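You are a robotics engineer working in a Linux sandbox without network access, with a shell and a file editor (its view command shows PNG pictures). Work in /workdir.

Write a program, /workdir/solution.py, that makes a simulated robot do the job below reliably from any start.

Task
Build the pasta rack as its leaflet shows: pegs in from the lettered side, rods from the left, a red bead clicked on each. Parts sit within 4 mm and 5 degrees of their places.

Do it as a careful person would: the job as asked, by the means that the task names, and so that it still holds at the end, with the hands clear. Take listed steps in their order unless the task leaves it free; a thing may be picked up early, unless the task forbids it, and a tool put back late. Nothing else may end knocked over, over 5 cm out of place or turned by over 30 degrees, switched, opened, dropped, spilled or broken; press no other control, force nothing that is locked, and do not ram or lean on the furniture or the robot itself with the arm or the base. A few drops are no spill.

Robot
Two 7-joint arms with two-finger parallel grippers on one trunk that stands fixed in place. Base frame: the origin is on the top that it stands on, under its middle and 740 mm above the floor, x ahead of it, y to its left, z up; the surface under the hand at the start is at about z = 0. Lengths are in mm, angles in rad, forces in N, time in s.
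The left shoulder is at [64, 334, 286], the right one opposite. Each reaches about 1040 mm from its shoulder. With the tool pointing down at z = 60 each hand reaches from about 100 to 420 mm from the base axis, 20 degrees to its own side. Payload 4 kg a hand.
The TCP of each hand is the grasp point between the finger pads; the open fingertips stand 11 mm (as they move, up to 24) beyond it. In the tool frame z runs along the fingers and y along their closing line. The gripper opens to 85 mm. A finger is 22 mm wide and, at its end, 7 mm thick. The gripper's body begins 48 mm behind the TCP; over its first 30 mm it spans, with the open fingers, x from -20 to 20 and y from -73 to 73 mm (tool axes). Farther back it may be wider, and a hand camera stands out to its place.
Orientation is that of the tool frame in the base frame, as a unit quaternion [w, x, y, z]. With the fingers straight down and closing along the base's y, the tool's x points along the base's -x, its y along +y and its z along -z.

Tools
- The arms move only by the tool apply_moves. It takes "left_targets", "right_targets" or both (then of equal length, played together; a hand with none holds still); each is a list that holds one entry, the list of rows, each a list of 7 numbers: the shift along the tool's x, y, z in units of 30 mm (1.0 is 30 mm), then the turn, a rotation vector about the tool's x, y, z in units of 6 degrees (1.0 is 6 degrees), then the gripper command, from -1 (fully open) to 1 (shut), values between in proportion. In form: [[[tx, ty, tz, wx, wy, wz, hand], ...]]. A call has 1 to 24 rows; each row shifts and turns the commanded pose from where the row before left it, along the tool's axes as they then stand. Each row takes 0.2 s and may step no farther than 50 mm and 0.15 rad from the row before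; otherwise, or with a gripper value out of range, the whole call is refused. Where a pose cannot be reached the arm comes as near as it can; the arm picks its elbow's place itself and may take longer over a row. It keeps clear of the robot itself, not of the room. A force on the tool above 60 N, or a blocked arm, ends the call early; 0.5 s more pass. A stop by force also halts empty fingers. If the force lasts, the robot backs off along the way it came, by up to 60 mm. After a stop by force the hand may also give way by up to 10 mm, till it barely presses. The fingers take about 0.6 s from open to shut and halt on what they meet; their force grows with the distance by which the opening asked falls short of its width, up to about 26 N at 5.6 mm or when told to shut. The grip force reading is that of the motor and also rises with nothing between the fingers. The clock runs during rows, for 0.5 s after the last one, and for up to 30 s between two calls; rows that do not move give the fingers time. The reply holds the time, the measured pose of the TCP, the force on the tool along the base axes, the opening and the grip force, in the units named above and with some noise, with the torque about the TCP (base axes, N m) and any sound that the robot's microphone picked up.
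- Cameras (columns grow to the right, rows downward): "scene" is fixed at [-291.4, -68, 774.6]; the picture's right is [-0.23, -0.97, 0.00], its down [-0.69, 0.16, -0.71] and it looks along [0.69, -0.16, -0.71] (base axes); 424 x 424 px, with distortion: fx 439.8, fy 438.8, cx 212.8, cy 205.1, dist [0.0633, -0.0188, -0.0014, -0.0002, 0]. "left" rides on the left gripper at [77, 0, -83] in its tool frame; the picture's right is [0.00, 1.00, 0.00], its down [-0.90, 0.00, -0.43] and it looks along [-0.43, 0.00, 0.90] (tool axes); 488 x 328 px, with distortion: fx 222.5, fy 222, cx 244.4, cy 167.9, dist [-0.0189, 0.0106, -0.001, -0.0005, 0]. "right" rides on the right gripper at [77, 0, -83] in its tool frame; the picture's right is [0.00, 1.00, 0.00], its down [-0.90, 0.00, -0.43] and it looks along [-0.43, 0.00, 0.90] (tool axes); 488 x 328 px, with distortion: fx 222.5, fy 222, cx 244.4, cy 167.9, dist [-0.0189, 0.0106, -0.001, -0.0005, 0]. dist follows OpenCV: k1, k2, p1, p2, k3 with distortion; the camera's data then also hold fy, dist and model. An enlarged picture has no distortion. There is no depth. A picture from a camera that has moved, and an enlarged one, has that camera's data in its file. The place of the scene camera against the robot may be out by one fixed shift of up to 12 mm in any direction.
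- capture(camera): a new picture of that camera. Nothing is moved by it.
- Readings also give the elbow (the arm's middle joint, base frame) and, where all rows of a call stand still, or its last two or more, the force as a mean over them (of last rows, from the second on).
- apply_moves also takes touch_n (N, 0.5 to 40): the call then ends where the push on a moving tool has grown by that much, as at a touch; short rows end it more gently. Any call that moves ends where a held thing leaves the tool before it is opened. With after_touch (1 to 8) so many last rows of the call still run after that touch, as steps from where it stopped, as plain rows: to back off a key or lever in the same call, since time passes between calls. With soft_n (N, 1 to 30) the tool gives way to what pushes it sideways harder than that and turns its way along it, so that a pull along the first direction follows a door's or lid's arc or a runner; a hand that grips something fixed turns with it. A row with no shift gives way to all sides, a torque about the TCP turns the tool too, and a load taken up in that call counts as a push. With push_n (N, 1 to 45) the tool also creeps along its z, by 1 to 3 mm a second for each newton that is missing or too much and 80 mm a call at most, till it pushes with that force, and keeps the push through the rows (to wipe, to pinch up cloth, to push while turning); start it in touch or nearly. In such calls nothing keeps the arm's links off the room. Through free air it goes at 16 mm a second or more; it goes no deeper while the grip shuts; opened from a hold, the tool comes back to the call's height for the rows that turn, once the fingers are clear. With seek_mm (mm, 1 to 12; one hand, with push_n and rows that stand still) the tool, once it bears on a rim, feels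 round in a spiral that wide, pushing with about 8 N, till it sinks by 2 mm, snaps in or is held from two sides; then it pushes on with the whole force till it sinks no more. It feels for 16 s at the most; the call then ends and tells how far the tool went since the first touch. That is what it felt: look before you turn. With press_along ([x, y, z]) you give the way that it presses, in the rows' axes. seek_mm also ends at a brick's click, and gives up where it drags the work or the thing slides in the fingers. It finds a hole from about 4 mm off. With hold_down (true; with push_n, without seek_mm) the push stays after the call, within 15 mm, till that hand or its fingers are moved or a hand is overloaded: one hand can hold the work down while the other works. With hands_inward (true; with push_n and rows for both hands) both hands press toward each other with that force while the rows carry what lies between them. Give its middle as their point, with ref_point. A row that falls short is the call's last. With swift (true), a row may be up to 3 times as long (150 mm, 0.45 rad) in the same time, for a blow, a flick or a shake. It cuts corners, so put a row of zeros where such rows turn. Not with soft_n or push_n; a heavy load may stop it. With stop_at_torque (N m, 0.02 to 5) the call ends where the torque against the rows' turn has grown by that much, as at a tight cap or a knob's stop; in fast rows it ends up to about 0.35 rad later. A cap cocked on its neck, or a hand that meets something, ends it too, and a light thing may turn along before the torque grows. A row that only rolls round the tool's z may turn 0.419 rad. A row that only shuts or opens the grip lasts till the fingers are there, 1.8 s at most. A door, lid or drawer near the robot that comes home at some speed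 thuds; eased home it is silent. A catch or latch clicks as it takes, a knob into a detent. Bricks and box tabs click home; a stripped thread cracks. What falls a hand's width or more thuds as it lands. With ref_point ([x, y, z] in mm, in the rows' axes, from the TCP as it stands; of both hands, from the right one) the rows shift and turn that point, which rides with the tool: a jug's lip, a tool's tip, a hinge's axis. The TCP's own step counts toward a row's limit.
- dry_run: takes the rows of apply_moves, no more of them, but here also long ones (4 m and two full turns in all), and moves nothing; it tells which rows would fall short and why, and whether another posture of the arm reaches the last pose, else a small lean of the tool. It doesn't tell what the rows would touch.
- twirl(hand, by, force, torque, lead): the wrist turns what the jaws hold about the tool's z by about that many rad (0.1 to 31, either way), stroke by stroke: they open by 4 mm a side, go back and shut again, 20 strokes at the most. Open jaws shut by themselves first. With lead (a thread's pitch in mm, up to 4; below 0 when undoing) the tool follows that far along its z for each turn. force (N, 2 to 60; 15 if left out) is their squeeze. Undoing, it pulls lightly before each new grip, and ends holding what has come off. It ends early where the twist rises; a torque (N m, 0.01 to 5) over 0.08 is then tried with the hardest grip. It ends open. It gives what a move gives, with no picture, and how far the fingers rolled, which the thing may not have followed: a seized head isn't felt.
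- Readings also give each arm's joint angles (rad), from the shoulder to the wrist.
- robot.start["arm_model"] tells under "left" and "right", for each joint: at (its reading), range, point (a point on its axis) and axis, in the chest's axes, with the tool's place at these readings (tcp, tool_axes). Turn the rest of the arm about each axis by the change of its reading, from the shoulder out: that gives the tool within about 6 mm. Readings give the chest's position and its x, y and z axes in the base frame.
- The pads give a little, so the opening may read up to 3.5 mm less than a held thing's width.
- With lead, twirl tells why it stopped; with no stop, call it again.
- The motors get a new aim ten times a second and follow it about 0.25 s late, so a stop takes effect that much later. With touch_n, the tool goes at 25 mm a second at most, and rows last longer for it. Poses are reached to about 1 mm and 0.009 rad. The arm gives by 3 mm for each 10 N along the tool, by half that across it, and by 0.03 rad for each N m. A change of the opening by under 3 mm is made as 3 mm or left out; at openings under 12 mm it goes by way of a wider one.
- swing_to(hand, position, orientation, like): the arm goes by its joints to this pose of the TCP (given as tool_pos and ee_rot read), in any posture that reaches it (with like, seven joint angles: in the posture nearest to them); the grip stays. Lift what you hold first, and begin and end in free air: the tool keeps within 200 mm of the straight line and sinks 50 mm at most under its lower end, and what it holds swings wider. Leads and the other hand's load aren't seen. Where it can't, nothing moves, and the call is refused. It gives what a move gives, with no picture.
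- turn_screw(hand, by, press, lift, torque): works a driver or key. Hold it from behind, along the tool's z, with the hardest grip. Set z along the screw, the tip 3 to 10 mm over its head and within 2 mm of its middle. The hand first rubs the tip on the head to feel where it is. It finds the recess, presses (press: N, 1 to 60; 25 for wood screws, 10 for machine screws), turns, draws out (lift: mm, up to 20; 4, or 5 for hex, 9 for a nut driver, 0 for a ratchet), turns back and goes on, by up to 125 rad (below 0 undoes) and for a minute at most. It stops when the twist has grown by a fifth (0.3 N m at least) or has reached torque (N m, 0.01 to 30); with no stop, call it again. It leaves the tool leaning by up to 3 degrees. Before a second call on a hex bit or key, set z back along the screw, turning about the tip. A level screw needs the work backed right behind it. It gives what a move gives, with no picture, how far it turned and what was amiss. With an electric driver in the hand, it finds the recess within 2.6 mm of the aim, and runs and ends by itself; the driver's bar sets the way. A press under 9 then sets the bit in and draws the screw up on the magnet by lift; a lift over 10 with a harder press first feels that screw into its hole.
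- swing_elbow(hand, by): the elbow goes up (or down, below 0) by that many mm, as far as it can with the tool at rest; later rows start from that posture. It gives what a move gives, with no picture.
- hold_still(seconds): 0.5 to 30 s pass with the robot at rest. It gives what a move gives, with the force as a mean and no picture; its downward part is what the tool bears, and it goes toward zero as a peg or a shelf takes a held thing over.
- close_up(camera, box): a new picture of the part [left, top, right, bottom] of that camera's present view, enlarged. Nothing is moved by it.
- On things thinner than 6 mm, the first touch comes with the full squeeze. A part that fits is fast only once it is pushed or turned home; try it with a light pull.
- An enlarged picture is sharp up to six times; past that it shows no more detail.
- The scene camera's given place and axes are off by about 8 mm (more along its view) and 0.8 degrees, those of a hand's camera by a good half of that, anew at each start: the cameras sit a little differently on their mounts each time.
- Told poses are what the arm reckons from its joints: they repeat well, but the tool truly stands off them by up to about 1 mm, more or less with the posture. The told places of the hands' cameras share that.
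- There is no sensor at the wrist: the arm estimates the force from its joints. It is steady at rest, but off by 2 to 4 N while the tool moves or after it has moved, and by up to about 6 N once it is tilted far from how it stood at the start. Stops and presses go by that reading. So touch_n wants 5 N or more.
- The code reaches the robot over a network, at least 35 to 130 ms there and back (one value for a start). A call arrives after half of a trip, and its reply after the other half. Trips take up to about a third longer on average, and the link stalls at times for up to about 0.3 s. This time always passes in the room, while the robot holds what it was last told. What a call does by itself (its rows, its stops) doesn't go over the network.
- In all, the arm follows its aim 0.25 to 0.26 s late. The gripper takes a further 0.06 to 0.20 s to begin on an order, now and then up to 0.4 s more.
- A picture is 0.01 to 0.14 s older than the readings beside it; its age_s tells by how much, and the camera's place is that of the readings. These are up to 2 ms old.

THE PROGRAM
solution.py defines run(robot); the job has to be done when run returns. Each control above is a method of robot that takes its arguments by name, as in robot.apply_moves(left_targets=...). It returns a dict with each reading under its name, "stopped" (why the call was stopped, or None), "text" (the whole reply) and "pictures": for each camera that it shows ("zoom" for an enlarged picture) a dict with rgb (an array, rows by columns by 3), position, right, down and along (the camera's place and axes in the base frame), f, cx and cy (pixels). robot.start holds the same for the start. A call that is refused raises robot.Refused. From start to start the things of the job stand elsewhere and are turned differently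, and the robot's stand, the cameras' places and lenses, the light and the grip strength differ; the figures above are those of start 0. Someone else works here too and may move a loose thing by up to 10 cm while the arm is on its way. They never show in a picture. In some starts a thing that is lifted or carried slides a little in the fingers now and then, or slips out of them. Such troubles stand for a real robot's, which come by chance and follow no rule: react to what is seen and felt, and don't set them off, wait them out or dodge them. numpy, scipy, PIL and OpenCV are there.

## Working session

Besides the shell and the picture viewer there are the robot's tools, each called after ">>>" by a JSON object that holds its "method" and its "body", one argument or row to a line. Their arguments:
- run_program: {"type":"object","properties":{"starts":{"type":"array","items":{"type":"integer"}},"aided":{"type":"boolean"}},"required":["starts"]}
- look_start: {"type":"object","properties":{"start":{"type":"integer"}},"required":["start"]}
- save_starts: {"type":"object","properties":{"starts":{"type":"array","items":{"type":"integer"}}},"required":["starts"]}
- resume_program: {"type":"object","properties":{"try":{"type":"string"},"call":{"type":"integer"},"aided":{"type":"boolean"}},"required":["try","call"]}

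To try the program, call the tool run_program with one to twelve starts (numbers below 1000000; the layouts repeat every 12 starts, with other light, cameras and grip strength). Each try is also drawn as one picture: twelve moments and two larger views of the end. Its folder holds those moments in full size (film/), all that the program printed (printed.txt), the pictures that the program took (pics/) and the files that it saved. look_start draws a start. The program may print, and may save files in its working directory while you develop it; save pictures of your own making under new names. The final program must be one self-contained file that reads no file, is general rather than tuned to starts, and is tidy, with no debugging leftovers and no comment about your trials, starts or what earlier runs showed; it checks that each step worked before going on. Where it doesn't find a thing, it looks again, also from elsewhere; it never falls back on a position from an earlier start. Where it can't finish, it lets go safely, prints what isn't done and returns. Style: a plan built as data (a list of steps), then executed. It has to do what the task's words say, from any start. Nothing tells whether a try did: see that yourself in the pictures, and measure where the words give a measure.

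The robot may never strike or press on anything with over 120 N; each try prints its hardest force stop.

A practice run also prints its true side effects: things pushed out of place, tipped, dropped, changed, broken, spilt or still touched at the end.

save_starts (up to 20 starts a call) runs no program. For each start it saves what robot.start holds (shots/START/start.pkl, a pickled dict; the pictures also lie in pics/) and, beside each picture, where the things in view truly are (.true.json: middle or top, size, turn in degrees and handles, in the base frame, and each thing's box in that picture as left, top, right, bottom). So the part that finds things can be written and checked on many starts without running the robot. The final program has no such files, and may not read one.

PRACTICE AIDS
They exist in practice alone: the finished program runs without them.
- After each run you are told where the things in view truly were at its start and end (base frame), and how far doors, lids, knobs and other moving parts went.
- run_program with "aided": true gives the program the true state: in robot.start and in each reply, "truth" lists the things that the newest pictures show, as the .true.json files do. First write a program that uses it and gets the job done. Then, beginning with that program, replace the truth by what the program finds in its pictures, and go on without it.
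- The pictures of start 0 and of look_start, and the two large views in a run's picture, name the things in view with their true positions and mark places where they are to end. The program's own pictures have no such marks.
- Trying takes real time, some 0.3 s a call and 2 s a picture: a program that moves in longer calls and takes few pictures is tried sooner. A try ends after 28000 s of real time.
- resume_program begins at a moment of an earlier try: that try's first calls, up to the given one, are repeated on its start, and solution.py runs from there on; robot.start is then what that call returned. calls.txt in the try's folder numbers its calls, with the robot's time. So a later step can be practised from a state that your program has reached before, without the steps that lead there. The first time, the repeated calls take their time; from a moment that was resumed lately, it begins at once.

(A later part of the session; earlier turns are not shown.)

```bash
cd /workdir && cat src/c_fit.py src/d_arms.py
```

```text
# ------------------------------------------------------------------ pictures and edge fitting

class Loose:
    """A pose that a fit may adjust, each of its six freedoms by about its leeway.

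    The freedoms are along and about the axes of the pivot, a pose given like T itself.
    """

    def __init__(self, T, leeway, pivot=None, start=(0, 0, 0, 0, 0, 0)):
        self.pivot = T if pivot is None else pivot
        self.rest, self.leeway, self.d = inv(self.pivot) @ T, np.array(leeway, float), np.array(start, float)
        self.doubt = self.leeway.copy()

    @property
    def T(self):
        return self.pivot @ twist(self.d) @ self.rest

    @property
    def strain(self):
        return ((self.d / np.maximum(self.leeway, 1e-6)) ** 2).sum()


class View:
    """One picture, with where its camera stood and what the robot hid in it."""

    def __init__(self, picture, mount, hand=None, lens=None, opening=0.0, balls=NO_BALLS):
        self.rgb = np.asarray(picture["rgb"])
        self.height, self.width = self.rgb.shape[:2]
        axes = np.column_stack([picture["right"], picture["down"], picture["along"]])
        self.told = pose(picture["position"], Rotation.from_matrix(axes).as_matrix())
        self.f = np.array([picture["f"], picture.get("fy", picture["f"])], float)
        self.centre = np.array([picture["cx"], picture["cy"]], float) - 0.5
        self.dist = picture.get("dist")
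        self.mount, self.hand, self.lens, self.opening, self.balls = mount, hand, lens, opening, balls
        self.slack = Loose(np.eye(4), (0.3, 0.3, 0.3, 0.06, 0.06, 0.06))
        self.subject, self.blurred = None, {}

    @property
    def camera(self):
        return self.told @ self.mount.T @ self.slack.T

    @property
    def tool(self):
        """The pose of the tool that bears this camera."""
        return self.told @ inv(self.lens)

    def of(self, T):
        return inv(self.camera) @ T

    def of_held(self, T):
        return inv(self.lens @ self.mount.T) @ T

    def hides(self, seen, margin=1.5):
        """Which points, given in the camera's frame, lie behind a part of the robot."""
        hidden = behind_balls(self.camera[:3, 3], carry(self.camera, seen), self.balls)
        if self.hand:
            camera = self.lens @ self.mount.T
            for centre, half in finger_shape(self.opening).boxes:
                hidden |= behind_box(camera[:3, 3], carry(camera, seen), centre, half + margin)
        return hidden

    def pixels(self, q):
        """Pixels of points given in the camera's frame; far outside for what is out of sight."""
        depth = np.maximum(q[..., 2:], 1e-3)
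        xy = q[..., :2] / depth
        r2 = (xy ** 2).sum(-1, keepdims=True)
        if self.dist is not None:
            k1, k2, p1, p2 = self.dist[:4]
            x, y = xy[..., :1], xy[..., 1:]
            xy = xy * (1 + k1 * r2 + k2 * r2 ** 2) + np.concatenate(
                [2 * p1 * x * y + p2 * (r2 + 2 * x * x), 2 * p2 * x * y + p1 * (r2 + 2 * y * y)], -1)
        return np.where(r2 < 2.5, xy * self.f + self.centre, -1e4)

    def project(self, points):
        return self.pixels(carry(inv(self.camera), points))

    def inside(self, uv, border=2):
        return ((uv >= border) & (uv <= np.array([self.width, self.height]) - 1 - border)).all(-1)


def sample(image, uv):
    uv = np.asarray(uv, np.float32)
    flat = uv.reshape(-1, 2)
    rows = -(-len(flat) // 1000)
    padded = np.zeros((max(rows, 1) * 1000, 2), np.float32)
    padded[:len(flat)] = flat
    out = cv2.remap(image, padded.reshape(-1, 1000, 2), None, cv2.INTER_LINEAR, borderMode=cv2.BORDER_REPLICATE)
    return out.reshape((-1,) + image.shape[2:])[:len(flat)].reshape(uv.shape[:-1] + image.shape[2:])


def behind_box(eye, points, centre, half):
    """Whether the sight line from the eye to each point passes through an upright box."""
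    ray = points - eye
    ray = np.where(np.abs(ray) < 1e-9, 1e-9, ray)
    a, b = (centre - half - eye) / ray, (centre + half - eye) / ray
    enter, leave = np.minimum(a, b).max(-1), np.maximum(a, b).min(-1)
    return (enter < leave) & (enter < 1) & (leave > 0)


def behind_balls(eye, points, balls):
    """Whether the sight line from the eye to each point passes through one of the balls."""
    centres, length = balls[:, :3] - eye, np.linalg.norm(points - eye, axis=1, keepdims=True)
    along = (points - eye) / length @ centres.T
    return (((centres ** 2).sum(1) - along ** 2 < balls[:, 3] ** 2) & (along > 0) & (along < length)).any(1)


class Sight:
    """A shape in a view; place() gives its pose in that camera's frame."""

    def __init__(self, view, shape, place, screens=()):
        self.view, self.shape, self.place, self.screens = view, shape, place, screens

    def outline(self):
        """The points of the shape's edges that should show, with their tangents and edge numbers."""
        T = self.place()
        points, tangents, edge = self.shape.outline(inv(T)[:3, 3])
        seen = carry(T, points)
        keep = self.view.inside(self.view.pixels(seen), 4) & ~self.view.hides(seen)
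        for shape, place, margin in self.screens:
            back = inv(place())
            for centre, half in shape.boxes:
                keep &= ~behind_box(back[:3, 3], carry(back, seen), centre, half + margin)
        return points[keep], tangents[keep], edge[keep]

    def profiles(self, reach):
        """Edge strength across each outline point, out to reach mm on both sides.

        A cylinder's sides are referred to its axis, as its apparent width says little about its distance.
        """
        rim, tangents, edge = self.outline()
        points = np.where(((edge < 0) & (tangents[:, 2] > 0.999))[:, None], rim * Z, rim)
        T, view = self.place(), self.view
        uv, anchor = view.pixels(carry(T, rim)), view.pixels(carry(T, points))
        along = view.pixels(carry(T, points + tangents * 0.1)) - anchor
        along /= np.linalg.norm(along, axis=1, keepdims=True) + 1e-9
        normal = along[:, ::-1] * (1, -1)
        scale = view.f[0] / np.median(carry(T, points)[:, 2]) if len(points) else 1.0
        span = max(reach * scale, 2.5)
        step = max(0.5, round(span / 7.5) / 4)
        offsets = np.arange(-np.ceil(span / step), np.ceil(span / step) + 1) * step
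        if step not in view.blurred:
            view.blurred[step] = cv2.GaussianBlur(view.rgb.astype(np.float32), (0, 0), max(0.8, step))
        image = view.blurred[step]
        line = uv[:, None] + offsets[:, None] * normal[:, None]
        gap = max(0.75, step) * normal[:, None]
        sides = [sum(sample(image, line + side * gap + k * along[:, None]) for k in (-2, 0, 2)) / 3
                 for side in (-1, 1)]
        change = (sides[1] - sides[0]) / (np.maximum(sides[0], sides[1]).mean(-1, keepdims=True) + 25)
        grey = change.mean(-1)
        strength = np.sqrt(grey ** 2 + 4 * ((change - grey[..., None]) ** 2).mean(-1))
        steep = np.linalg.norm(sides[1] - sides[0], axis=-1)
        strength[~view.inside(line)] = 0
        return points, edge, anchor, normal, offsets, strength, steep, scale

    def match(self, reach):
        """Pairs each outline point with the likeliest edge in the picture."""
        points, edge, uv, normal, offsets, strength, steep, self.scale = self.profiles(reach)
        peak = np.zeros_like(strength)
        peak[:, 1:-1] = (steep[:, 1:-1] >= steep[:, :-2]) & (steep[:, 1:-1] > steep[:, 2:])
        worth = np.sqrt(np.minimum(strength, 0.25))
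        shared = np.zeros_like(worth)
        for number in np.unique(edge):
            rows = edge == number
            shared[rows] = cv2.blur(worth[rows], (3, 9))
        score = peak * (strength > 0.02) * worth * shared * np.exp(-0.8 * (offsets / offsets[-1]) ** 2)
        best = np.clip(score.argmax(1), 1, len(offsets) - 2)
        rows = np.arange(len(points))
        found = score[rows, best] > 0
        a, b, c = (steep[rows, best + k] for k in (-1, 0, 1))
        fine = np.clip(0.5 * (a - c) / np.minimum(a - 2 * b + c, -1e-6), -0.5, 0.5)
        offset = offsets[best] + fine * (offsets[1] - offsets[0])
        self.points, self.normal, self.target = points, normal, uv + offset[:, None] * normal
        self.trust = np.minimum(strength[rows, best] / 0.1, 1.0) * found

    def errors(self):
        return ((self.view.pixels(carry(self.place(), self.points)) - self.target) * self.normal).sum(1)


class Fit(namedtuple("Fit", "support weakest count")):
    @property
    def good(self):
        return self.support > 0.55 and self.weakest > 0.17 and self.count >= 20


def fit(sights, looses, reaches=(6, 4, 2.5, 1.5, 1, 0.7)):
    """Adjusts the loose poses till the shapes' edges lie on the pictures' edges.

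    Tells what share of the edges was met: in all, and among those that bear on the worst freedom.
    """
    free = [(loose, k) for loose in looses for k in range(6) if loose.leeway[k] > 0]
    leeway = np.array([loose.leeway[k] for loose, k in free])
    for reach in reaches:
        for sight in sights:
            sight.match(reach)
        scale = np.concatenate([np.full(len(s.points), s.scale) for s in sights])
        trust = np.concatenate([s.trust for s in sights])
        noise = 1.5 + 0.6 * scale
        errors = np.concatenate([s.errors() for s in sights])
        slopes = np.zeros((len(errors), len(free)))
        for column, (loose, k) in enumerate(free):
            loose.d[k] += 0.01
            slopes[:, column] = (np.concatenate([s.errors() for s in sights]) - errors) / 0.01
            loose.d[k] -= 0.01
        slopes[np.abs(slopes) > 1e3] = 0
        now = np.array([loose.d[k] for loose, k in free])
        step = np.zeros(len(free))
        for share, pull in ((1.0, 0.1), (0.6, 0.1), (0.4, 0.1), (0.3, 0.1), (0.25, 0.1), (0.25, 1.0)):
            width = np.maximum(share * reach * scale, 0.6 + 0.1 * scale)
            weight = trust / noise ** 2 / (1 + ((errors + slopes @ step) / width) ** 2) ** 2
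            hessian = slopes.T @ (slopes * weight[:, None]) + np.diag(pull / leeway ** 2)
            step = -np.linalg.solve(hessian, slopes.T @ (weight * errors) + pull * now / leeway ** 2)
        for (loose, k), change, doubt in zip(free, step, np.sqrt(np.diag(np.linalg.inv(hessian)))):
            loose.d[k] += change
            loose.doubt[k] = doubt
    met = np.minimum(2 * trust, 1) / (1 + ((errors + slopes @ step) / (0.8 + 0.6 * scale)) ** 4)
    slopes, blind = slopes / noise[:, None], np.eye(len(free)) / 1.5 ** 2
    shares = np.linalg.eigvals(np.linalg.solve(slopes.T @ slopes + blind, slopes.T @ (slopes * met[:, None]) + blind))
    return Fit(met.sum() / max(len(met), 1), shares.real.min(), len(met))


def best_fit(sights, guesses, enough=0.9):
    """Fits from one guess after another, till one is good enough, and gives the best.

    A guess is a handicap and a loose pose; sights(loose) gives the sights that depend on it.
    """
    best = -np.inf, None, None
    for handicap, loose in guesses:
        result = fit(sights(loose), [loose])
        score = (result.support + result.weakest) / 2 - handicap - 0.01 * loose.strain
        if score > best[0]:
            best = score, loose, result
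        if score > enough:
            break
    return best[1:]


# ------------------------------------------------------------------ the arms' kinematics and bulk

WRIST = 309.5
LIMIT_MARGIN = 0.12
TRUNK = np.array([[0, 0, 25, 55], [0, 0, 65, 50], [-50, 0, 80, 50]] + [[-45, 0, z, 34] for z in range(120, 1150, 40)], float)


def hand_balls(opening):
    """Balls (x, y, z, radius) in the tool's frame that fill the hand."""
    tip, pad = tip_reach(opening), opening / 2
    outer = np.array([0, 53.5 + 0.11 * opening, -64 - 0.22 * opening])
    knuckle, root = np.array([0, pad + 26, tip - 53]), np.array([0, 13, -78])
    finger = [(x, pad + 3.5, tip - 3.5, 3.8) for x in (-7.5, 0, 7.5)]
    finger += [(x, pad + 6.5, tip - z, 7.2) for x in (-4.5, 4.5) for z in (12, 22, 32)]
    finger += [(*(knuckle + (outer - knuckle) * s), 10.5) for s in (0, 0.25, 0.5, 0.75, 1)]
    finger += [(*(np.array([x, pad + 7.5, tip - 43]) * (1 - s) + s * (root + x * X)), 8)
               for x in (-9, 9) for s in (0, 0.25, 0.5)]
    finger += [(0, pad + 16, tip - 49, 10), (0, 22, -72, 23), (64, 33, -151, 24), (-40, 12, -100, 23)]
    finger = np.array(finger, float)
    body = [(0, 0, -68, 23), (0, 0, -122, 48), (83, 0, -96, 25), (55, 0, -112, 15), (64, 0, -151, 22)]
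    body += [(0, 0, z, 48) for z in (-165, -200, -235, -270)]
    return np.vstack([finger, finger * (1, -1, 1, 1), body])


def spin(axis, angles):
    K = np.cross(np.eye(3), axis)
    return np.eye(3) + np.sin(angles)[:, None, None] * K + (1 - np.cos(angles))[:, None, None] * (K @ K)


class Arm:
    """One arm's kinematics, for many postures at once."""

    def __init__(self, model, chest):
        self.at = np.array(model["at"])
        self.low, self.high = np.array(model["range"]).T
        self.axis = unit(np.array(model["axis"]) @ chest[:3, :3].T)
        self.point = carry(chest, model["point"])
        axes = Rotation.from_matrix(np.array(model["tool_axes"]).T).as_matrix()
        self.home = chest @ pose(model["tcp"], axes)
        self.shoulder = np.r_[self.point[0, :2], self.point[1, 2]]
        self.upper, self.fore = (np.linalg.norm(self.point[k + 2] - self.point[k]) for k in (1, 3))
        turns, _ = self.links(np.zeros((1, 7)))
        upright = np.array([turns[k][0] @ self.axis[k] for k in range(7)])
        self.sense = np.sign([upright[k, 1 if k % 2 else 2] for k in range(7)])
        self.upright = self.tool(np.zeros((1, 7)))[0, :3, :3]
        self.column = np.array([(*self.shoulder[:2], z, 52) for z in range(20, 240, 35)] + [(*self.shoulder, 70)])

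    def links(self, q):
        R, t, turns, shifts = np.eye(3)[None], np.zeros((1, 3)), [], []
        for k in range(7):
            step = spin(self.axis[k], q[:, k] - self.at[k])
            t = t + (R @ (self.point[k] - step @ self.point[k])[..., None])[..., 0]
            R = R @ step
            turns.append(R)
            shifts.append(t)
        return turns, shifts

    def tool(self, q, links=None):
        turns, shifts = links or self.links(q)
        T = np.tile(np.eye(4), (len(q), 1, 1))
        T[:, :3, :3], T[:, :3, 3] = turns[6], shifts[6]
        return T @ self.home

    def solve(self, T, q, rounds=6):
        """The postures nearest to q that put the tool at T, and which of them truly do."""
        for k in range(rounds + 1):
            turns, shifts = links = self.links(q)
            now = self.tool(q, links)
            error = np.hstack([(T[:3, 3] - now[:, :3, 3]) / 300,
                               0.5 * np.cross(now[:, :3, :3], T[:3, :3], axis=-2).sum(-1)])
            if k == rounds or np.abs(error).max() < 3e-4:
                break
            axes = np.stack([R @ a for R, a in zip(turns, self.axis)], 1)
            points = np.stack([R @ p + t for R, t, p in zip(turns, shifts, self.point)], 1)
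            J = np.concatenate([np.cross(axes, now[:, None, :3, 3] - points) / 300, axes], 2)
            pull = np.linalg.solve(J.transpose(0, 2, 1) @ J + 1e-3 * np.eye(6), error[..., None])
            q = q + np.clip((J @ pull)[..., 0], -0.3, 0.3)
        return q, (np.abs(error).max(1) < 3e-3) & (self.room(q) > 0)

    def room(self, q):
        """How far the postures stay from the joints' limits, beyond a margin."""
        return np.minimum(q - self.low, self.high - q).min(-1) - LIMIT_MARGIN

    def stretch(self, T):
        """How awkward the wrist's distance from the shoulder is: 0 at best, 1 at the limits."""
        span = np.linalg.norm(T[..., :3, 3] - WRIST * T[..., :3, 2] - self.shoulder, axis=-1)
        least = np.sqrt(self.upper ** 2 + self.fore ** 2 + 2 * self.upper * self.fore * np.cos(self.high[3] - LIMIT_MARGIN))
        most = self.upper + self.fore - 12
        return ((2 * span - least - most) / (most - least)) ** 4

    def postures(self, T, swivels=(0, -20, 20, -40, 40, -65, 65)):
        """Postures for a tool pose, with the elbow swung by these angles from its highest place."""
        reach = T[:3, 3] - WRIST * T[:3, 2] - self.shoulder
        span = np.linalg.norm(reach)
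        if not abs(self.upper - self.fore) + 20 < span < self.upper + self.fore - 12:
            return np.zeros((0, 7))
        axes = facing(X, reach, Z + 1e-3 * X)[:3, :3]
        ahead = (self.upper ** 2 - self.fore ** 2 + span ** 2) / (2 * span)
        swivel, shoulder, wrist = np.array(list(itertools.product(np.radians(swivels), (1, -1), (1, -1)))).T
        elbow = ahead * axes[:, 2] + np.sqrt(self.upper ** 2 - ahead ** 2) * (
            np.cos(swivel)[:, None] * axes[:, 0] + np.sin(swivel)[:, None] * axes[:, 1])
        R, angles = np.eye(3)[None], []
        for way, sign in ((elbow, shoulder), (reach - elbow, 1), (T[:3, :3] @ self.upright.T[:, 2], wrist)):
            local = (R.transpose(0, 2, 1) @ unit(way)[..., None])[..., 0]
            angles += [np.arctan2(sign * local[:, 1], sign * local[:, 0]), sign * np.arccos(np.clip(local[:, 2], -1, 1))]
            R = R @ spin(Z, angles[-2]) @ spin(Y, angles[-1])
        rest = R.transpose(0, 2, 1) @ T[:3, :3] @ self.upright.T
        q = np.column_stack(angles + [np.arctan2(rest[:, 1, 0], rest[:, 0, 0])]) * self.sense
        q, good = self.solve(T, q[self.room(q) > -0.1]) if (self.room(q) > -0.1).any() else (q, np.zeros(len(q), bool))
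        return q[good]

    def hop(self, start, goal, longest):
        """The next posture on the way to goal such that no part of the arm dips lower than a swing allows."""
        for count in range(int(np.abs(goal - start).max() / longest) + 1, 30):
            q = np.linspace(start, start + (goal - start) / count, 9)
            tool, limbs = self.tool(q)[:, 2, 3], self.balls(q, np.zeros((0, 4)))[0][:, 6:, 2].min(1)
            ends = min(tool[0], tool[-1])
            if tool.min() > ends - 25 and limbs.min() > min(ends + 5, limbs[0] - 30):
                break
        return goal if count == 1 else q[-1]

    def balls(self, q, tool_balls):
        """Centres and radii of the balls that fill the arm's links and what its tool bears."""
        turns, shifts = links = self.links(q)
        shoulder, elbow, wrist = (turns[k] @ self.point[k] + shifts[k] for k in (1, 3, 5))
        limbs = [shoulder + (elbow - shoulder) * s for s in np.linspace(0.15, 1, 7)]
        limbs += [elbow + (wrist - elbow) * s for s in np.linspace(0.2, 1, 6)]
        T = self.tool(q, links)
        borne = tool_balls[:, :3] @ T[:, :3, :3].transpose(0, 2, 1) + T[:, None, :3, 3]
        radii = np.r_[62, 56, 54, 54, 56, 62, 72, 60, 52, 48, 48, 50, 58, tool_balls[:, 3]]
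        return np.concatenate([np.stack(limbs, 1), borne], 1), radii


LIMB_BALLS = 13


def box_gaps(box, centres, radii):
    """How far each ball stays from a placed box."""
    beyond = np.abs(carry(box[0], centres)) - box[1]
    return np.linalg.norm(np.maximum(beyond, 0), axis=-1) + np.minimum(beyond.max(-1), 0) - radii


class Space:
    """The room that one arm has among boxes, walls and other balls.

    Its tool bears the hand's balls and the load's; the load may touch the boxes called mates.
    """

    def __init__(self, arm, hand, load, boxes, mates, walls, others):
        self.arm, self.tool_balls, self.walls, self.others = arm, np.vstack([hand, load]), walls, others
        self.bare = LIMB_BALLS + len(hand)
        self.boxes = [(box, np.inf) for box in boxes] + [(box, self.bare) for box in mates]
        self.top = max((box[2][1][2] for box, _ in self.boxes), default=0)

    def surroundings(self, centres, radii, first=0):
        """For each set of balls, its least distance from the table, the walls and the boxes."""
        padded = radii + np.where(radii > 40, 10, 0)
        gaps = centres[..., 2] - radii + np.where(np.arange(len(radii)) + first < self.bare, 0.5, 6)
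        for normal, offset in self.walls:
            gaps = np.minimum(gaps, offset - centres @ normal - padded)
        rows, columns = np.nonzero(centres[..., 2] - padded < self.top + 30)
        near, size, least = centres[rows, columns], padded[columns], gaps[rows, columns]
        if len(near):
            reach = size[:, None] + 30
            lowest, highest = near - reach, near + reach
            bottom, top = lowest.min(0), highest.max(0)
            for box, limit in self.boxes:
                low, high = box[2]
                if (top > low).all() and (bottom < high).all():
                    close = np.nonzero(((highest > low) & (lowest < high)).all(1) & (columns + first < limit))[0]
                    least[close] = np.minimum(least[close], box_gaps(box, near[close], size[close]))
            gaps[rows, columns] = least
        return gaps.min(1)

    def tool_clearance(self, poses):
        """The clearance of the hand and its load alone, at each of the tool's poses."""
        poses = np.array(poses)
        centres = self.tool_balls[:, :3] @ poses[:, :3, :3].transpose(0, 2, 1) + poses[:, None, :3, 3]
        return self.surroundings(centres, self.tool_balls[:, 3], LIMB_BALLS)

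    def clearance(self, q):
        centres, radii = self.arm.balls(q, self.tool_balls)
        least = self.surroundings(centres, radii)
        for balls, first, margin in ((self.others, 0, 14), (self.arm.column, 8, 8)):
            part = centres[:, first:]
            square = (part ** 2).sum(-1)[..., None] - 2 * part @ balls[:, :3].T + (balls[:, :3] ** 2).sum(-1)
            distance = np.sqrt(np.maximum(square, 0)) - balls[:, 3]
            least = np.minimum(least, (distance.min(2) - radii[first:]).min(1) - margin)
        own = np.linalg.norm(centres[:, LIMB_BALLS:, None] - centres[:, None, :8], axis=-1) - radii[:8]
        return np.minimum(np.minimum(least, (own.min(2) - radii[LIMB_BALLS:]).min(1)), 30)

    def follow(self, poses, starts=None):
        """Postures along straight moves through the poses: (postures, step, joint), and a cost for each."""
        path = [poses[0]]
        for a, b in zip(poses, poses[1:]):
            far, angle = apart(a, b)
            count = int(max(far / 25, angle / 8)) + 1
            path += [glide(a, b, (k + 1) / count) for k in range(count)]
        q = self.arm.postures(poses[0]) if starts is None else starts
        trail, least = q[:, None][:, :0], np.full(len(q), np.inf)
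        for T in path:
            if not len(q):
                break
            new, good = self.arm.solve(T, q)
            least = np.minimum(least, self.clearance(new))
            good &= (least > 0) & (np.abs(new - q).max(1) < 0.5)
            trail, q, least = np.concatenate([trail, new[:, None]], 1)[good], new[good], least[good]
        if not len(q):
            return trail, least
        strain = np.maximum(0.35 - self.arm.room(trail).min(1), 0) * 4
        strain += np.maximum(0.3 - np.abs(trail[..., 5]).min(1), 0) * 4 + np.maximum(0.6 - trail[..., 3].min(1), 0) * 4
        return trail, strain + np.maximum(12 - least, 0) * 0.15 + np.abs(trail[:, -1] - trail[:, 0]).max(1) * 0.5

    def route(self, start, goal, random):
        """Postures from start to goal with clear straight swings between them, or None."""
        ends = np.array([start, goal])
        spare = np.minimum(self.clearance(ends) - 1.5, 22)

        def clear(a, b):
            q = np.linspace(a, b, int(np.abs(b - a).max() / 0.035) + 2)
            away = np.abs(q[:, None] - ends).max(2)
            needed = np.minimum((spare + 60 * np.maximum(away - 0.05, 0)).min(1), 22)
            return all((self.clearance(q[k::4]) >= needed[k::4]).all() for k in (2, 0, 1, 3) if len(q) > k)

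        if clear(start, goal):
            return [start, goal]
        trees = [[[start]], [[goal]]]
        low, high = self.arm.low + LIMIT_MARGIN, self.arm.high - LIMIT_MARGIN
        for attempt in range(900):
            mine, theirs = trees[attempt % 2], trees[1 - attempt % 2]
            aim = np.clip(start + (goal - start) * random.random() + random.normal(0, 0.25 + attempt / 400, 7), low, high)
            trail = min(mine, key=lambda t: np.linalg.norm(t[-1] - aim))
            new = trail[-1] + (aim - trail[-1]) * min(1, 0.6 / np.linalg.norm(aim - trail[-1]))
            if clear(trail[-1], new):
                mine.append(trail + [new])
                link = min(theirs, key=lambda t: np.linalg.norm(t[-1] - new))
                if clear(new, link[-1]):
                    way = (trail + [new] + link[::-1])[::1 if attempt % 2 == 0 else -1]
                    return shorten(way, clear, random)
        return None


def glide(A, B, share):
    """The pose part of the way along a straight, evenly turning move."""
    return pose(A[:3, 3] + (B[:3, 3] - A[:3, 3]) * share, between(A, B, share)[:3, :3])


def shorten(way, clear, random):
    for _ in range(12):
        k = 0
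        while k < len(way) - 2:
            if clear(way[k], way[k + 2]):
                del way[k + 1]
            else:
                k += 1
        if len(way) > 2:
            k = random.integers(1, len(way) - 1)
            new = way[k] + (way[k - 1] + way[k + 1] - 2 * way[k]) * 0.2
            if clear(way[k - 1], new) and clear(new, way[k + 1]):
                way[k] = new
    return way


def placed_boxes(shape, T, margin=0.0):
    """A shape's boxes as the clearance test wants them."""
    boxes = []
    for centre, half in shape.boxes:
        frame, extent = T @ pose(centre), np.abs(T[:3, :3]) @ (half + margin)
        boxes.append((inv(frame), half + margin, (frame[:3, 3] - extent, frame[:3, 3] + extent)))
    return boxes


def filling_balls(load):
    """Balls that fill a load: a thing and its pose in the tool's frame."""
    balls = [np.zeros((0, 4))]
    for centre, half in load[0].shape.boxes if load else ():
        radius = min(half.min(), 15)
        spacing = max(radius, 8) * (1 if np.median(half) < 40 else 2.5)
        axes = [np.linspace(radius - h, h - radius, int(np.ceil((h - radius) / spacing)) + 1) for h in half]
        points = carry(load[1], centre + np.array(list(itertools.product(*axes))))
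        balls.append(np.column_stack([points, np.full(len(points), radius)]))
    return np.vstack(balls)
```

```bash
cd /workdir && cat src/e_rig.py src/h_work.py
```

```text
# ------------------------------------------------------------------ driving the robot

OPEN = 85.0
Way = namedtuple("Way", "hand poses trail cost")


class Rig:
    """The robot's arms and cameras, and what is known of the things round them."""

    def __init__(self, robot):
        self.robot, self.reading, self.heard = robot, robot.start, ""
        chest = pose(robot.start["chest position"], Rotation.from_matrix(np.array(robot.start["chest axes"]).T).as_matrix())
        self.arms = {hand: Arm(robot.start["arm_model"][hand], chest) for hand in HANDS}
        self.mounts = {hand: Loose(np.eye(4), (5, 5, 12, 0.6, 0.6, 0.6)) for hand in HANDS}
        self.lens = {hand: inv(self.tool(hand)) @ View(robot.start["pictures"][hand], None).told for hand in HANDS}
        for lens in self.lens.values():
            lens[1, 3] = 0.0
        self.aim = {hand: self.tool(hand) for hand in HANDS}
        self.bias = {hand: np.eye(4) for hand in HANDS}
        self.asked = {hand: OPEN for hand in HANDS}
        self.load = {hand: None for hand in HANDS}
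        self.things, self.walls, self.edges, self.busy = [], [], [], set()
        self.random = np.random.default_rng(0)

    # readings

    def tool(self, hand):
        w, x, y, z = self.reading[hand + "_ee_rot"]
        return pose(self.reading[hand + "_tool_pos"], Rotation.from_quat([x, y, z, w]).as_matrix())

    def sighted(self, hand):
        """The tool's pose as its camera reckons it."""
        return self.tool(hand) @ self.bias[hand]

    def joints(self, hand):
        return np.array(self.reading[hand + "_joint angles"])

    def opening(self, hand):
        return self.reading[hand + "_grip_width"]

    def force(self, hand):
        return np.array(self.reading[hand + "_wrist_force"])

    def call(self, name, **arguments):
        self.reading = getattr(self.robot, name)(**arguments)
        self.heard += "".join(line for line in self.reading["text"].splitlines() if line.startswith("heard"))
        return self.reading["stopped"]

    # room

    def body(self, hand, q=None):
        """The balls that fill an arm with its load, as it stands or in the given postures."""
        q = self.joints(hand)[None] if q is None else q
        borne = np.vstack([hand_balls(self.opening(hand)), filling_balls(self.load[hand])])
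        centres, radii = self.arms[hand].balls(q, borne)
        return np.column_stack([centres.reshape(-1, 3), np.tile(radii, len(q))])

    def fixed(self, hand):
        """The other arm's balls, if it is busy and can't make room."""
        return self.body(other(hand)) if other(hand) in self.busy else NO_BALLS

    def space(self, hand, opening=None, load=None, things=None, mates=(), partner=NO_BALLS):
        """The room for one arm among things; partner holds the other arm's balls, if it is to count."""
        held = [entry[0] for entry in (load, *self.load.values()) if entry]
        things = [thing for thing in (self.things if things is None else things) if thing not in held]
        boxes, touched = ([box for thing in things if (thing in mates) == wanted for box in placed_boxes(thing.shape, thing.T)]
                          for wanted in (False, True))
        others = [TRUNK, self.arms[other(hand)].column, partner]
        opening = self.opening(hand) if opening is None else opening
        return Space(self.arms[hand], hand_balls(opening), filling_balls(load), boxes, touched, self.walls, np.vstack(others))

    def way(self, hand, poses, space, starts=None):
        """The best posture for straight moves through the poses, or None."""
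        trail, cost = space.follow(poses, starts)
        if not len(trail):
            return None
        arm = self.arms[hand]
        elbow = arm.balls(trail[:, 0], np.zeros((0, 4)))[0][:, 6]
        cost = cost + (arm.shoulder[2] + arm.upper - elbow[:, 2]) / 300
        cost = cost + 0.3 * np.abs(trail[:, 0] - self.joints(hand)).max(1) + 0.1 * np.abs(trail[:, 0, [0, 2, 4]]).sum(1)
        return Way(hand, poses, trail[cost.argmin()], cost.min())

    # moves

    def rows(self, hand, poses, step, count=None):
        rows, now = [], self.aim[hand]
        for target in poses:
            far, angle = apart(now, target)
            steps, start = count or int(max(far / step, angle / min(6, step / 4))) + 1, now
            for k in range(steps):
                new = glide(start, target, (k + 1) / steps)
                d = untwist(inv(now) @ new)
                rows.append(([float(v) for v in np.r_[d[:3] / 30, d[3:] / 6, 1 - 2 * self.asked[hand] / OPEN]], new))
                now = new
        return rows

    def play(self, rows, **options):
        """Plays each hand's rows together, and tells why they were stopped, if they were."""
        for k in range(0, len(next(iter(rows.values()))), 24):
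            targets = {hand + "_targets": [[row for row, _ in part[k:k + 24]]] for hand, part in rows.items()}
            stopped = self.call("apply_moves", **targets, **options)
            for hand, part in rows.items():
                aim = part[k:k + 24][-1][1]
                astray = stopped or "push_n" in options or apart(aim, self.tool(hand))[0] > 15
                self.aim[hand] = self.tool(hand) if astray else aim
            if stopped and "left the tool" in stopped:
                raise Trouble("a part slipped out of the fingers")
            if stopped:
                return stopped
        return None

    def slide(self, hand, *poses, step=30, **options):
        """Moves the tool straight through the poses."""
        return self.play({hand: self.rows(hand, poses, step)}, **options)

    def trimmed(self, hand, T):
        """The aim that brings the tool, as its camera reckons it, to T."""
        return T @ inv(self.bias[hand])

    def settle(self, hand, T, point):
        """Moves the tool to T, and shifts it till a point that rides on it is where T puts it."""
        aim = self.trimmed(hand, T)
        for _ in range(4):
            self.slide(hand, aim, step=6)
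            error = carry(T, point) - carry(self.sighted(hand), point)
            if np.linalg.norm(error) < 0.55:
                break
            aim = moved(aim, np.clip(error, -3, 3) * 0.8)
        return self.aim[hand]

    def grip(self, hand, opening):
        self.asked[hand] = opening
        self.play({hand: self.rows(hand, [self.aim[hand]], 30)})
        return self.opening(hand)

    def swing(self, hand, T, q):
        x, y, z, w = Rotation.from_matrix(T[:3, :3]).as_quat()
        stopped = self.call("swing_to", hand=hand, position=[float(v) for v in T[:3, 3]],
                            orientation=[float(v) for v in (w, x, y, z)], like=[float(v) for v in q])
        self.aim[hand] = self.tool(hand) if stopped else T
        return stopped

    def travel(self, way, clear=NO_BALLS):
        """Takes an arm through free air to a way's first pose; the other arm makes room for it and for the balls given."""
        hand, partner = way.hand, other(way.hand)
        alone = self.space(hand, load=self.load[hand])
        needed = np.vstack([self.body(hand, way.trail[::2]), clear])
        for attempt in range(4):
            if partner in self.busy or self.space(partner, load=self.load[partner], things=[], partner=needed).clearance(
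                    self.joints(partner)[None])[0] > 10:
                space = self.space(hand, load=self.load[hand], partner=self.body(partner))
                route = space.route(self.joints(hand), way.trail[0], self.random)
                if route and self.follow(hand, route, way.poses[0]):
                    return
                if route:
                    continue
                route = alone.route(self.joints(hand), way.trail[0], self.random)
                if not route or partner in self.busy:
                    break
                needed = np.vstack([needed] + [self.body(hand, np.linspace(a, b, 8)) for a, b in zip(route, route[1:])])
            self.park(partner, needed)
        raise Trouble("no clear route for the %s arm" % hand)

    def park(self, hand, avoid=NO_BALLS):
        """Puts an arm up where it is clear of the other arm and of the given balls."""
        arm, now, partner = self.arms[hand], self.joints(hand), self.body(other(hand))
        choices = np.array([(a, b * sign, 0 if sign > 0 else np.sign(now[2]) * 2.8, c, now[4] / 2, d, now[6])
                            for a in np.linspace(-2.8, 2.8, 15) for b in (-0.3, 0, 0.3, 0.6) for sign in (1, -1)
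                            for c in (0.9, 1.5) for d in (1.2, -1.2)])
        space = self.space(hand, load=self.load[hand], partner=partner)
        choices = choices[(space.clearance(choices) > 29) & (arm.tool(choices)[:, 2, 3] > 400)]
        wide = self.space(hand, load=self.load[hand], things=[], partner=np.vstack([partner, avoid + (0, 0, 0, 30)]))
        for q in sorted(choices, key=lambda q: np.abs(q - now).max() + 0.3 * np.abs(q - now).sum()):
            route = wide.clearance(q[None])[0] > 20 and space.route(now, q, self.random)
            if route:
                return self.follow(hand, route, arm.tool(q[None])[0])
        raise Trouble("no place to rest the %s arm" % hand)

    def follow(self, hand, route, end):
        """Swings along a route in hops, shorter ones where they are refused; tells whether the arm kept to it."""
        arm, now, longest = self.arms[hand], route[0], 1.1
        for corner in route[1:]:
            while now is not corner:
                q = arm.hop(now, corner, longest)
                try:
                    stopped = self.swing(hand, end if q is route[-1] else arm.tool(q[None])[0], q)
                except self.robot.Refused as refusal:
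                    note("refused", self, hand, q)
                    longest = np.abs(q - now).max() / 1.9
                    if longest < 0.06:
                        raise Trouble("the %s arm refused a swing: %s" % (hand, refusal))
                    continue
                if stopped:
                    raise Trouble("the %s arm was stopped on its way: %s" % (hand, stopped))
                if np.abs(self.joints(hand) - q).max() > 0.25: note("astray", self, hand, q)
                if np.abs(self.joints(hand) - q).max() > 0.5:
                    return False
                now, longest = q, 1.1
        return True

    # pictures

    def view(self, picture, hand):
        """The view for a picture just taken, by a hand's camera or else by the fixed one."""
        balls = [self.body(h)[:LIMB_BALLS if h == hand else None] for h in HANDS] + [TRUNK] + [arm.column for arm in self.arms.values()]
        if hand not in HANDS:
            return View(picture, Loose(pose(), np.zeros(6)), balls=np.vstack(balls))
        view = View(picture, self.mounts[hand], hand, self.lens[hand], self.opening(hand), np.vstack(balls))
        self.bias[hand] = shift(*(inv(self.tool(hand)) @ view.tool)[:3, 3])
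        return view

    def would_see(self, hand, points, opening, load=None):
        """Which points, given in the tool's frame, the hand's camera sees past its fingers and its load."""
        lens, whole = self.lens[hand] @ self.mounts[hand].T, View(self.robot.start["pictures"][hand], None)
        shows = whole.inside(whole.pixels(carry(inv(lens), points)), 15)
        for shape, T in [(finger_shape(opening), pose())] + ([(load[0].shape, load[1])] if load else []):
            for centre, half in shape.boxes:
                shows &= ~behind_box(carry(inv(T), lens[:3, 3]), carry(inv(T), points), centre, half + 1)
        return shows

    def look(self, hand, points=None, border=15):
        """A picture from a hand's camera, enlarged to the given points with a border in mm."""
        if points is not None:
            whole = View(self.robot.start["pictures"][hand], None)
            seen = carry(inv(self.tool(hand) @ self.lens[hand] @ self.mounts[hand].T), points)
            uv = whole.pixels(seen)
            uv, pad = uv[uv[:, 0] > -1e3], border * whole.f[0] / max(np.median(seen[:, 2]), 50)
            if len(uv):
                size = np.array([whole.width, whole.height])
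                low, high = np.clip(uv.min(0) - pad, 0, size), np.clip(uv.max(0) + pad, 0, size)
                span = size * np.clip(((high - low) / size).max(), 0.2, 1)
                low = np.clip((low + high - span) / 2, 0, size - span)
                if span[0] < 0.9 * size[0]:
                    box = [int(v) for v in np.r_[low, low + span]]
                    return self.view(self.robot.close_up(camera=hand, box=box)["pictures"]["zoom"], hand)
        return self.view(self.robot.capture(camera=hand)["pictures"][hand], hand)

    def eye(self, hand):
        return carry(self.tool(hand), self.lens[hand][:3, 3])

    def in_view(self, hand, T, q, points, balls):
        """Whether the hand's camera would see all the points from the tool pose T, past the robot and the leaflet."""
        eye = carry(T, self.lens[hand][:3, 3])
        balls = [balls, TRUNK] + [arm.column for arm in self.arms.values()] + ([] if q is None else [self.body(hand, q[None])[:LIMB_BALLS]])
        hidden = behind_balls(eye, points, np.vstack(balls))
        for thing in self.things:
            for frame, half, _ in placed_boxes(thing.shape, thing.T) if thing.kind == "leaflet" else ():
                hidden |= behind_box(carry(frame, eye), carry(frame, points), 0, half)
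        return not hidden.any() and self.would_see(hand, carry(inv(T), points), self.opening(hand), self.load[hand]).all()

    def vantage(self, hand, points, distances, slopes=(45, 60, 75, 89), avoid=NO_BALLS, dislike=lambda axes, along: 0):
        """The way to a pose from which the hand's camera sees the points, or None.

        dislike rates the camera's axes and its lines of sight, many at once; the arm keeps clear of the balls to avoid.
        """
        fixed, now, middle = self.fixed(hand), self.tool(hand), (points.min(0) + points.max(0)) / 2
        space = self.space(hand, load=self.load[hand], partner=np.vstack([fixed, avoid + (0, 0, 0, 10)]))
        eyes = [(turn(Z, bearing) @ turn(Y, 90 + slope), distance) for slope in slopes for distance in distances
                for bearing in range(0, 360, 30 if slope < 80 else 360)]
        aims = [(turn(Z, roll) @ turn(X, -14) @ turn(Y, aside) @ inv(self.lens[hand] @ self.mounts[hand].T), abs(aside) / 100)
                for roll in range(0, 360, 45) for aside in (0, -24, 24)]
        poses = np.array([pose(middle) @ T @ shift(z=-distance) for T, distance in eyes])[:, None] @ np.array([T for T, _ in aims])
        costs = np.add.outer([distance / min(distances) for _, distance in eyes], [cost for _, cost in aims])
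        poses, stretch, ways = poses.reshape(-1, 4, 4), self.arms[hand].stretch(poses).ravel(), []
        costs = costs.ravel() + stretch + np.linalg.norm(poses[:, :3, 3] - now[:3, 3], axis=1) / 600
        costs += (3 - (poses[:, :3, :3] * now[:3, :3]).sum((1, 2))) / 5 + dislike((poses @ self.lens[hand])[:, :3, :3], unit(
            middle - (poses @ self.lens[hand])[:, :3, 3]))
        usable = np.nonzero((stretch < 1) & (costs < 50))[0]
        usable = usable[space.tool_clearance(poses[usable]) > 20] if len(usable) else usable
        for k in usable[np.argsort(costs[usable])]:
            way = self.in_view(hand, poses[k], None, points, fixed) and self.way(hand, [poses[k]], space)
            if way and self.in_view(hand, poses[k], way.trail[0], points, fixed):
                ways.append(way._replace(cost=way.cost + 2 * costs[k]))
            if len(ways) == 6:
                break
        return min(ways, key=lambda way: way.cost, default=None)

    def watch(self, hand, points, distances, **options):
        """Brings the hand's camera to where it sees the points, and tells whether there is such a place."""
        way = self.vantage(hand, points, distances, **options)
        if not way:
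            return False
        lines = np.linspace(points, carry(way.poses[0], self.lens[hand][:3, 3]), 8).reshape(-1, 3)
        self.travel(way, np.column_stack([lines, np.full(len(lines), 10)]))
        self.call("hold_still", seconds=0.5)
        return True


# ------------------------------------------------------------------ handling the parts

ON_TABLE = (4, 4, 0, 0, 0, 3)
IN_HAND, SLID, SWUNG = (1.2, 0.5, 1.2, 0.5, 0.5, 0.5), (12, 0.5, 12, 0.5, 1, 0.5), (2, 0.5, 2, 0.5, 10, 0.5)
RING = [(0, 0)] + [tuple(radius * circle(1)[k, :2]) for radius, every in ((7, 4), (15, 2)) for k in range(0, 20, every)]


class Worker:
    """Takes, measures, sets down and fits parts."""

    def __init__(self, rig):
        self.rig, self.planner = rig, Planner(rig)
        self.pinch, self.grasped, self.taken, self.in_hand = {}, {}, {}, None

    def screens(self, view, thing):
        """What may stand between a camera and a thing."""
        held = {entry[0]: (hand, entry[1]) for hand, entry in self.rig.load.items() if entry}
        screens = []
        for t in self.rig.things:
            T = self.rig.sighted(held[t][0]) @ held[t][1] if t in held else t.T
            if t is not thing and np.linalg.norm(T[:3, 3] - thing.T[:3, 3]) < 450 and t.kind in SHAPES:
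                screens.append((t.shape, lambda T=T: view.of(T), 1.5 if t in held else -0.3))
        return screens

    def measure(self, view, thing, leeway=ON_TABLE, seat=None, pivot=np.zeros(3)):
        """Refines where a thing is from a picture, and tells whether it was seen there.

        A thing on the table slides about; one with a seat sways about a point of that.
        """
        anchor, pivot = (thing.T, pose(thing.middle)) if seat is None else (seat, seat @ pose(pivot))
        start, screens = untwist(inv(pivot) @ thing.T @ inv(anchor) @ pivot), self.screens(view, thing)
        wide = np.maximum(leeway, (15, 15, 0, 0, 0, 5))
        guesses = [(0, Loose(anchor, leeway, pivot, start))]
        guesses += [(0.08, Loose(anchor, wide, pivot, start + (x, y, 0, 0, 0, 0))) for x, y in RING]
        loose, result = best_fit(lambda loose: [Sight(view, thing.shape, lambda: view.of(loose.T), screens)], guesses, 0.8)
        note("measure", thing.kind, Sight(view, thing.shape, lambda: view.of(loose.T), screens), loose, result)
        if result.good:
            thing.T = loose.T
        return result.good

    def measure_held(self, hand, close_view=None):
        """Refines how the hand holds its load, which may have slid or swung between the pads."""
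        rig, pinch, H = self.rig, self.pinch[hand], self.grasped[hand]
        thing = rig.load[hand][0]
        thing.T = rig.sighted(hand) @ rig.load[hand][1]
        views = [close_view] if close_view else []

        def sights(loose):
            return [Sight(view, thing.shape, lambda view=view: view.of_held(loose.T), self.screens(view, thing)) for view in views]

        if views:
            loose, result = best_fit(sights, [(0, Loose(H, IN_HAND, pinch))])
        if not views or result.weakest < 0.7 or loose.strain > 1:
            views.append(rig.look(hand, carry(thing.T, corners(thing.shape))))
            guesses = [(0, Loose(H, IN_HAND, pinch))] + [(0.04, Loose(H, SLID, pinch, (x, 0, z, 0, 0, 0))) for x, z in RING]
            guesses += [(0.04, Loose(H, SWUNG, pinch, (0, 0, 0, 0, angle, 0))) for angle in (-3, 3, -7, 7, -12, 12)]
            loose, result = best_fit(sights, guesses, 0.94)
        note("held", thing.kind, sights(loose)[-1], loose, result)
        if not result.good:
            raise Trouble("the %s can't be made out in the fingers" % thing.kind)
        rig.load[hand] = thing, loose.T
        if loose.leeway.max() > 9:
            self.grasped[hand] = loose.T
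        return loose.leeway.max() < 9 and loose.strain < 2

    def close(self, hand, thing, grasp):
        """Shuts the fingers on a thing, which centres it between them."""
        held = inv(self.rig.sighted(hand)) @ thing.T
        pinch = shift(z=tip_reach(grasp.width) - 9)
        off = untwist(inv(pinch) @ held @ grasp.G @ pinch)
        held = pinch @ twist(off * (1, 0, 1, 0, 1, 0)) @ inv(pinch) @ inv(grasp.G)
        opening = self.rig.grip(hand, 0)
        note("grip", self.rig, hand)
        if abs(opening - grasp.width) > 4:
            raise Trouble("the fingers did not get hold of the %s" % thing.kind)
        self.rig.load[hand], self.pinch[hand], self.grasped[hand] = (thing, held), pinch, held

    def take(self, thing, way, T, grasp):
        rig, hand = self.rig, way.hand
        thing.T, self.taken[hand], self.in_hand = T, (0, way, T, grasp), thing
        rig.grip(hand, grasp.width + GAPE)
        rig.travel(way)
        rig.call("hold_still", seconds=0.5)
        view = rig.look(hand, carry(thing.T, corners(thing.shape)))
        if not self.measure(view, thing):
            raise Trouble("the %s is not where it was" % thing.kind)
        at = rig.trimmed(hand, thing.T @ grasp.G)
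        back = unit(way.poses[0][:3, 3] - way.poses[1][:3, 3])
        rig.slide(hand, moved(at, 45 * back), step=20)
        if rig.slide(hand, at, step=5, touch_n=12):
            rig.slide(hand, moved(at, 60 * back))
            raise Trouble("the fingers met something on their way to the %s" % thing.kind)
        self.close(hand, thing, grasp)
        rig.slide(hand, moved(at, 12 * Z), step=6)
        rig.slide(hand, moved(at, 70 * Z), step=15)
        note("lifted", rig, hand)
        self.measure_held(hand)

    def release(self, hand, opening, back):
        rig = self.rig
        thing, H = rig.load[hand]
        thing.T = rig.sighted(hand) @ H
        rig.grip(hand, opening)
        rig.load[hand] = None
        rig.slide(hand, moved(rig.aim[hand], back), step=12)

    def put(self, hand, spot, grasp):
        """Sets the hand's load down; if that has slid so far that the fingers would touch first, as it was taken."""
        rig = self.rig
        thing, H = rig.load[hand]
        way = (self.planner.put_way(hand, thing, spot, grasp._replace(G=inv(H)), rig.things)
               or self.planner.put_way(hand, thing, spot, grasp, rig.things))
        if not way:
            raise Trouble("no way to set the %s down" % thing.kind)
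        rig.travel(way)
        if not rig.slide(hand, moved(way.poses[1], 8 * Z), step=5, touch_n=10):
            rig.slide(hand, moved(way.poses[1], -0.5 * Z), step=2, touch_n=8)
        note("put", rig, hand)
        self.release(hand, grasp.width + GAPE, 70 * Z)
        thing.T = spot
        if not self.measure(rig.look(hand, carry(thing.T, corners(thing.shape))), thing):
            raise Trouble("the %s has not stayed where it was put" % thing.kind)
        self.in_hand = None

    def move(self, thing, detour):
        pick, T, grasp, spot = detour
        note("move", (thing.kind, pick.hand, grasp.tilt, thing.middle.round(), Thing(thing.kind, spot).middle.round()))
        self.take(thing, pick, T, grasp)
        self.put(pick.hand, spot, grasp)

    def withdraw(self, hand):
        """Takes a hand a little way out from among the things, by the clearest of a few straight moves."""
        rig, now = self.rig, self.rig.tool(hand)
        space = rig.space(hand, load=rig.load[hand], partner=rig.body(other(hand)))
        ways = [moved(now, 60 * unit(up * Z - back * now[:3, 2])) for up, back in ((1, 0), (1, 1), (0, 1))]
        room = [space.tool_clearance([glide(now, T, share) for share in (0.15, 0.3, 0.6, 1)]).clip(None, 20).sum() for T in ways]
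        if space.tool_clearance([now])[0] < 20:
            rig.slide(hand, ways[np.argmax(room)], step=5, touch_n=15)
```

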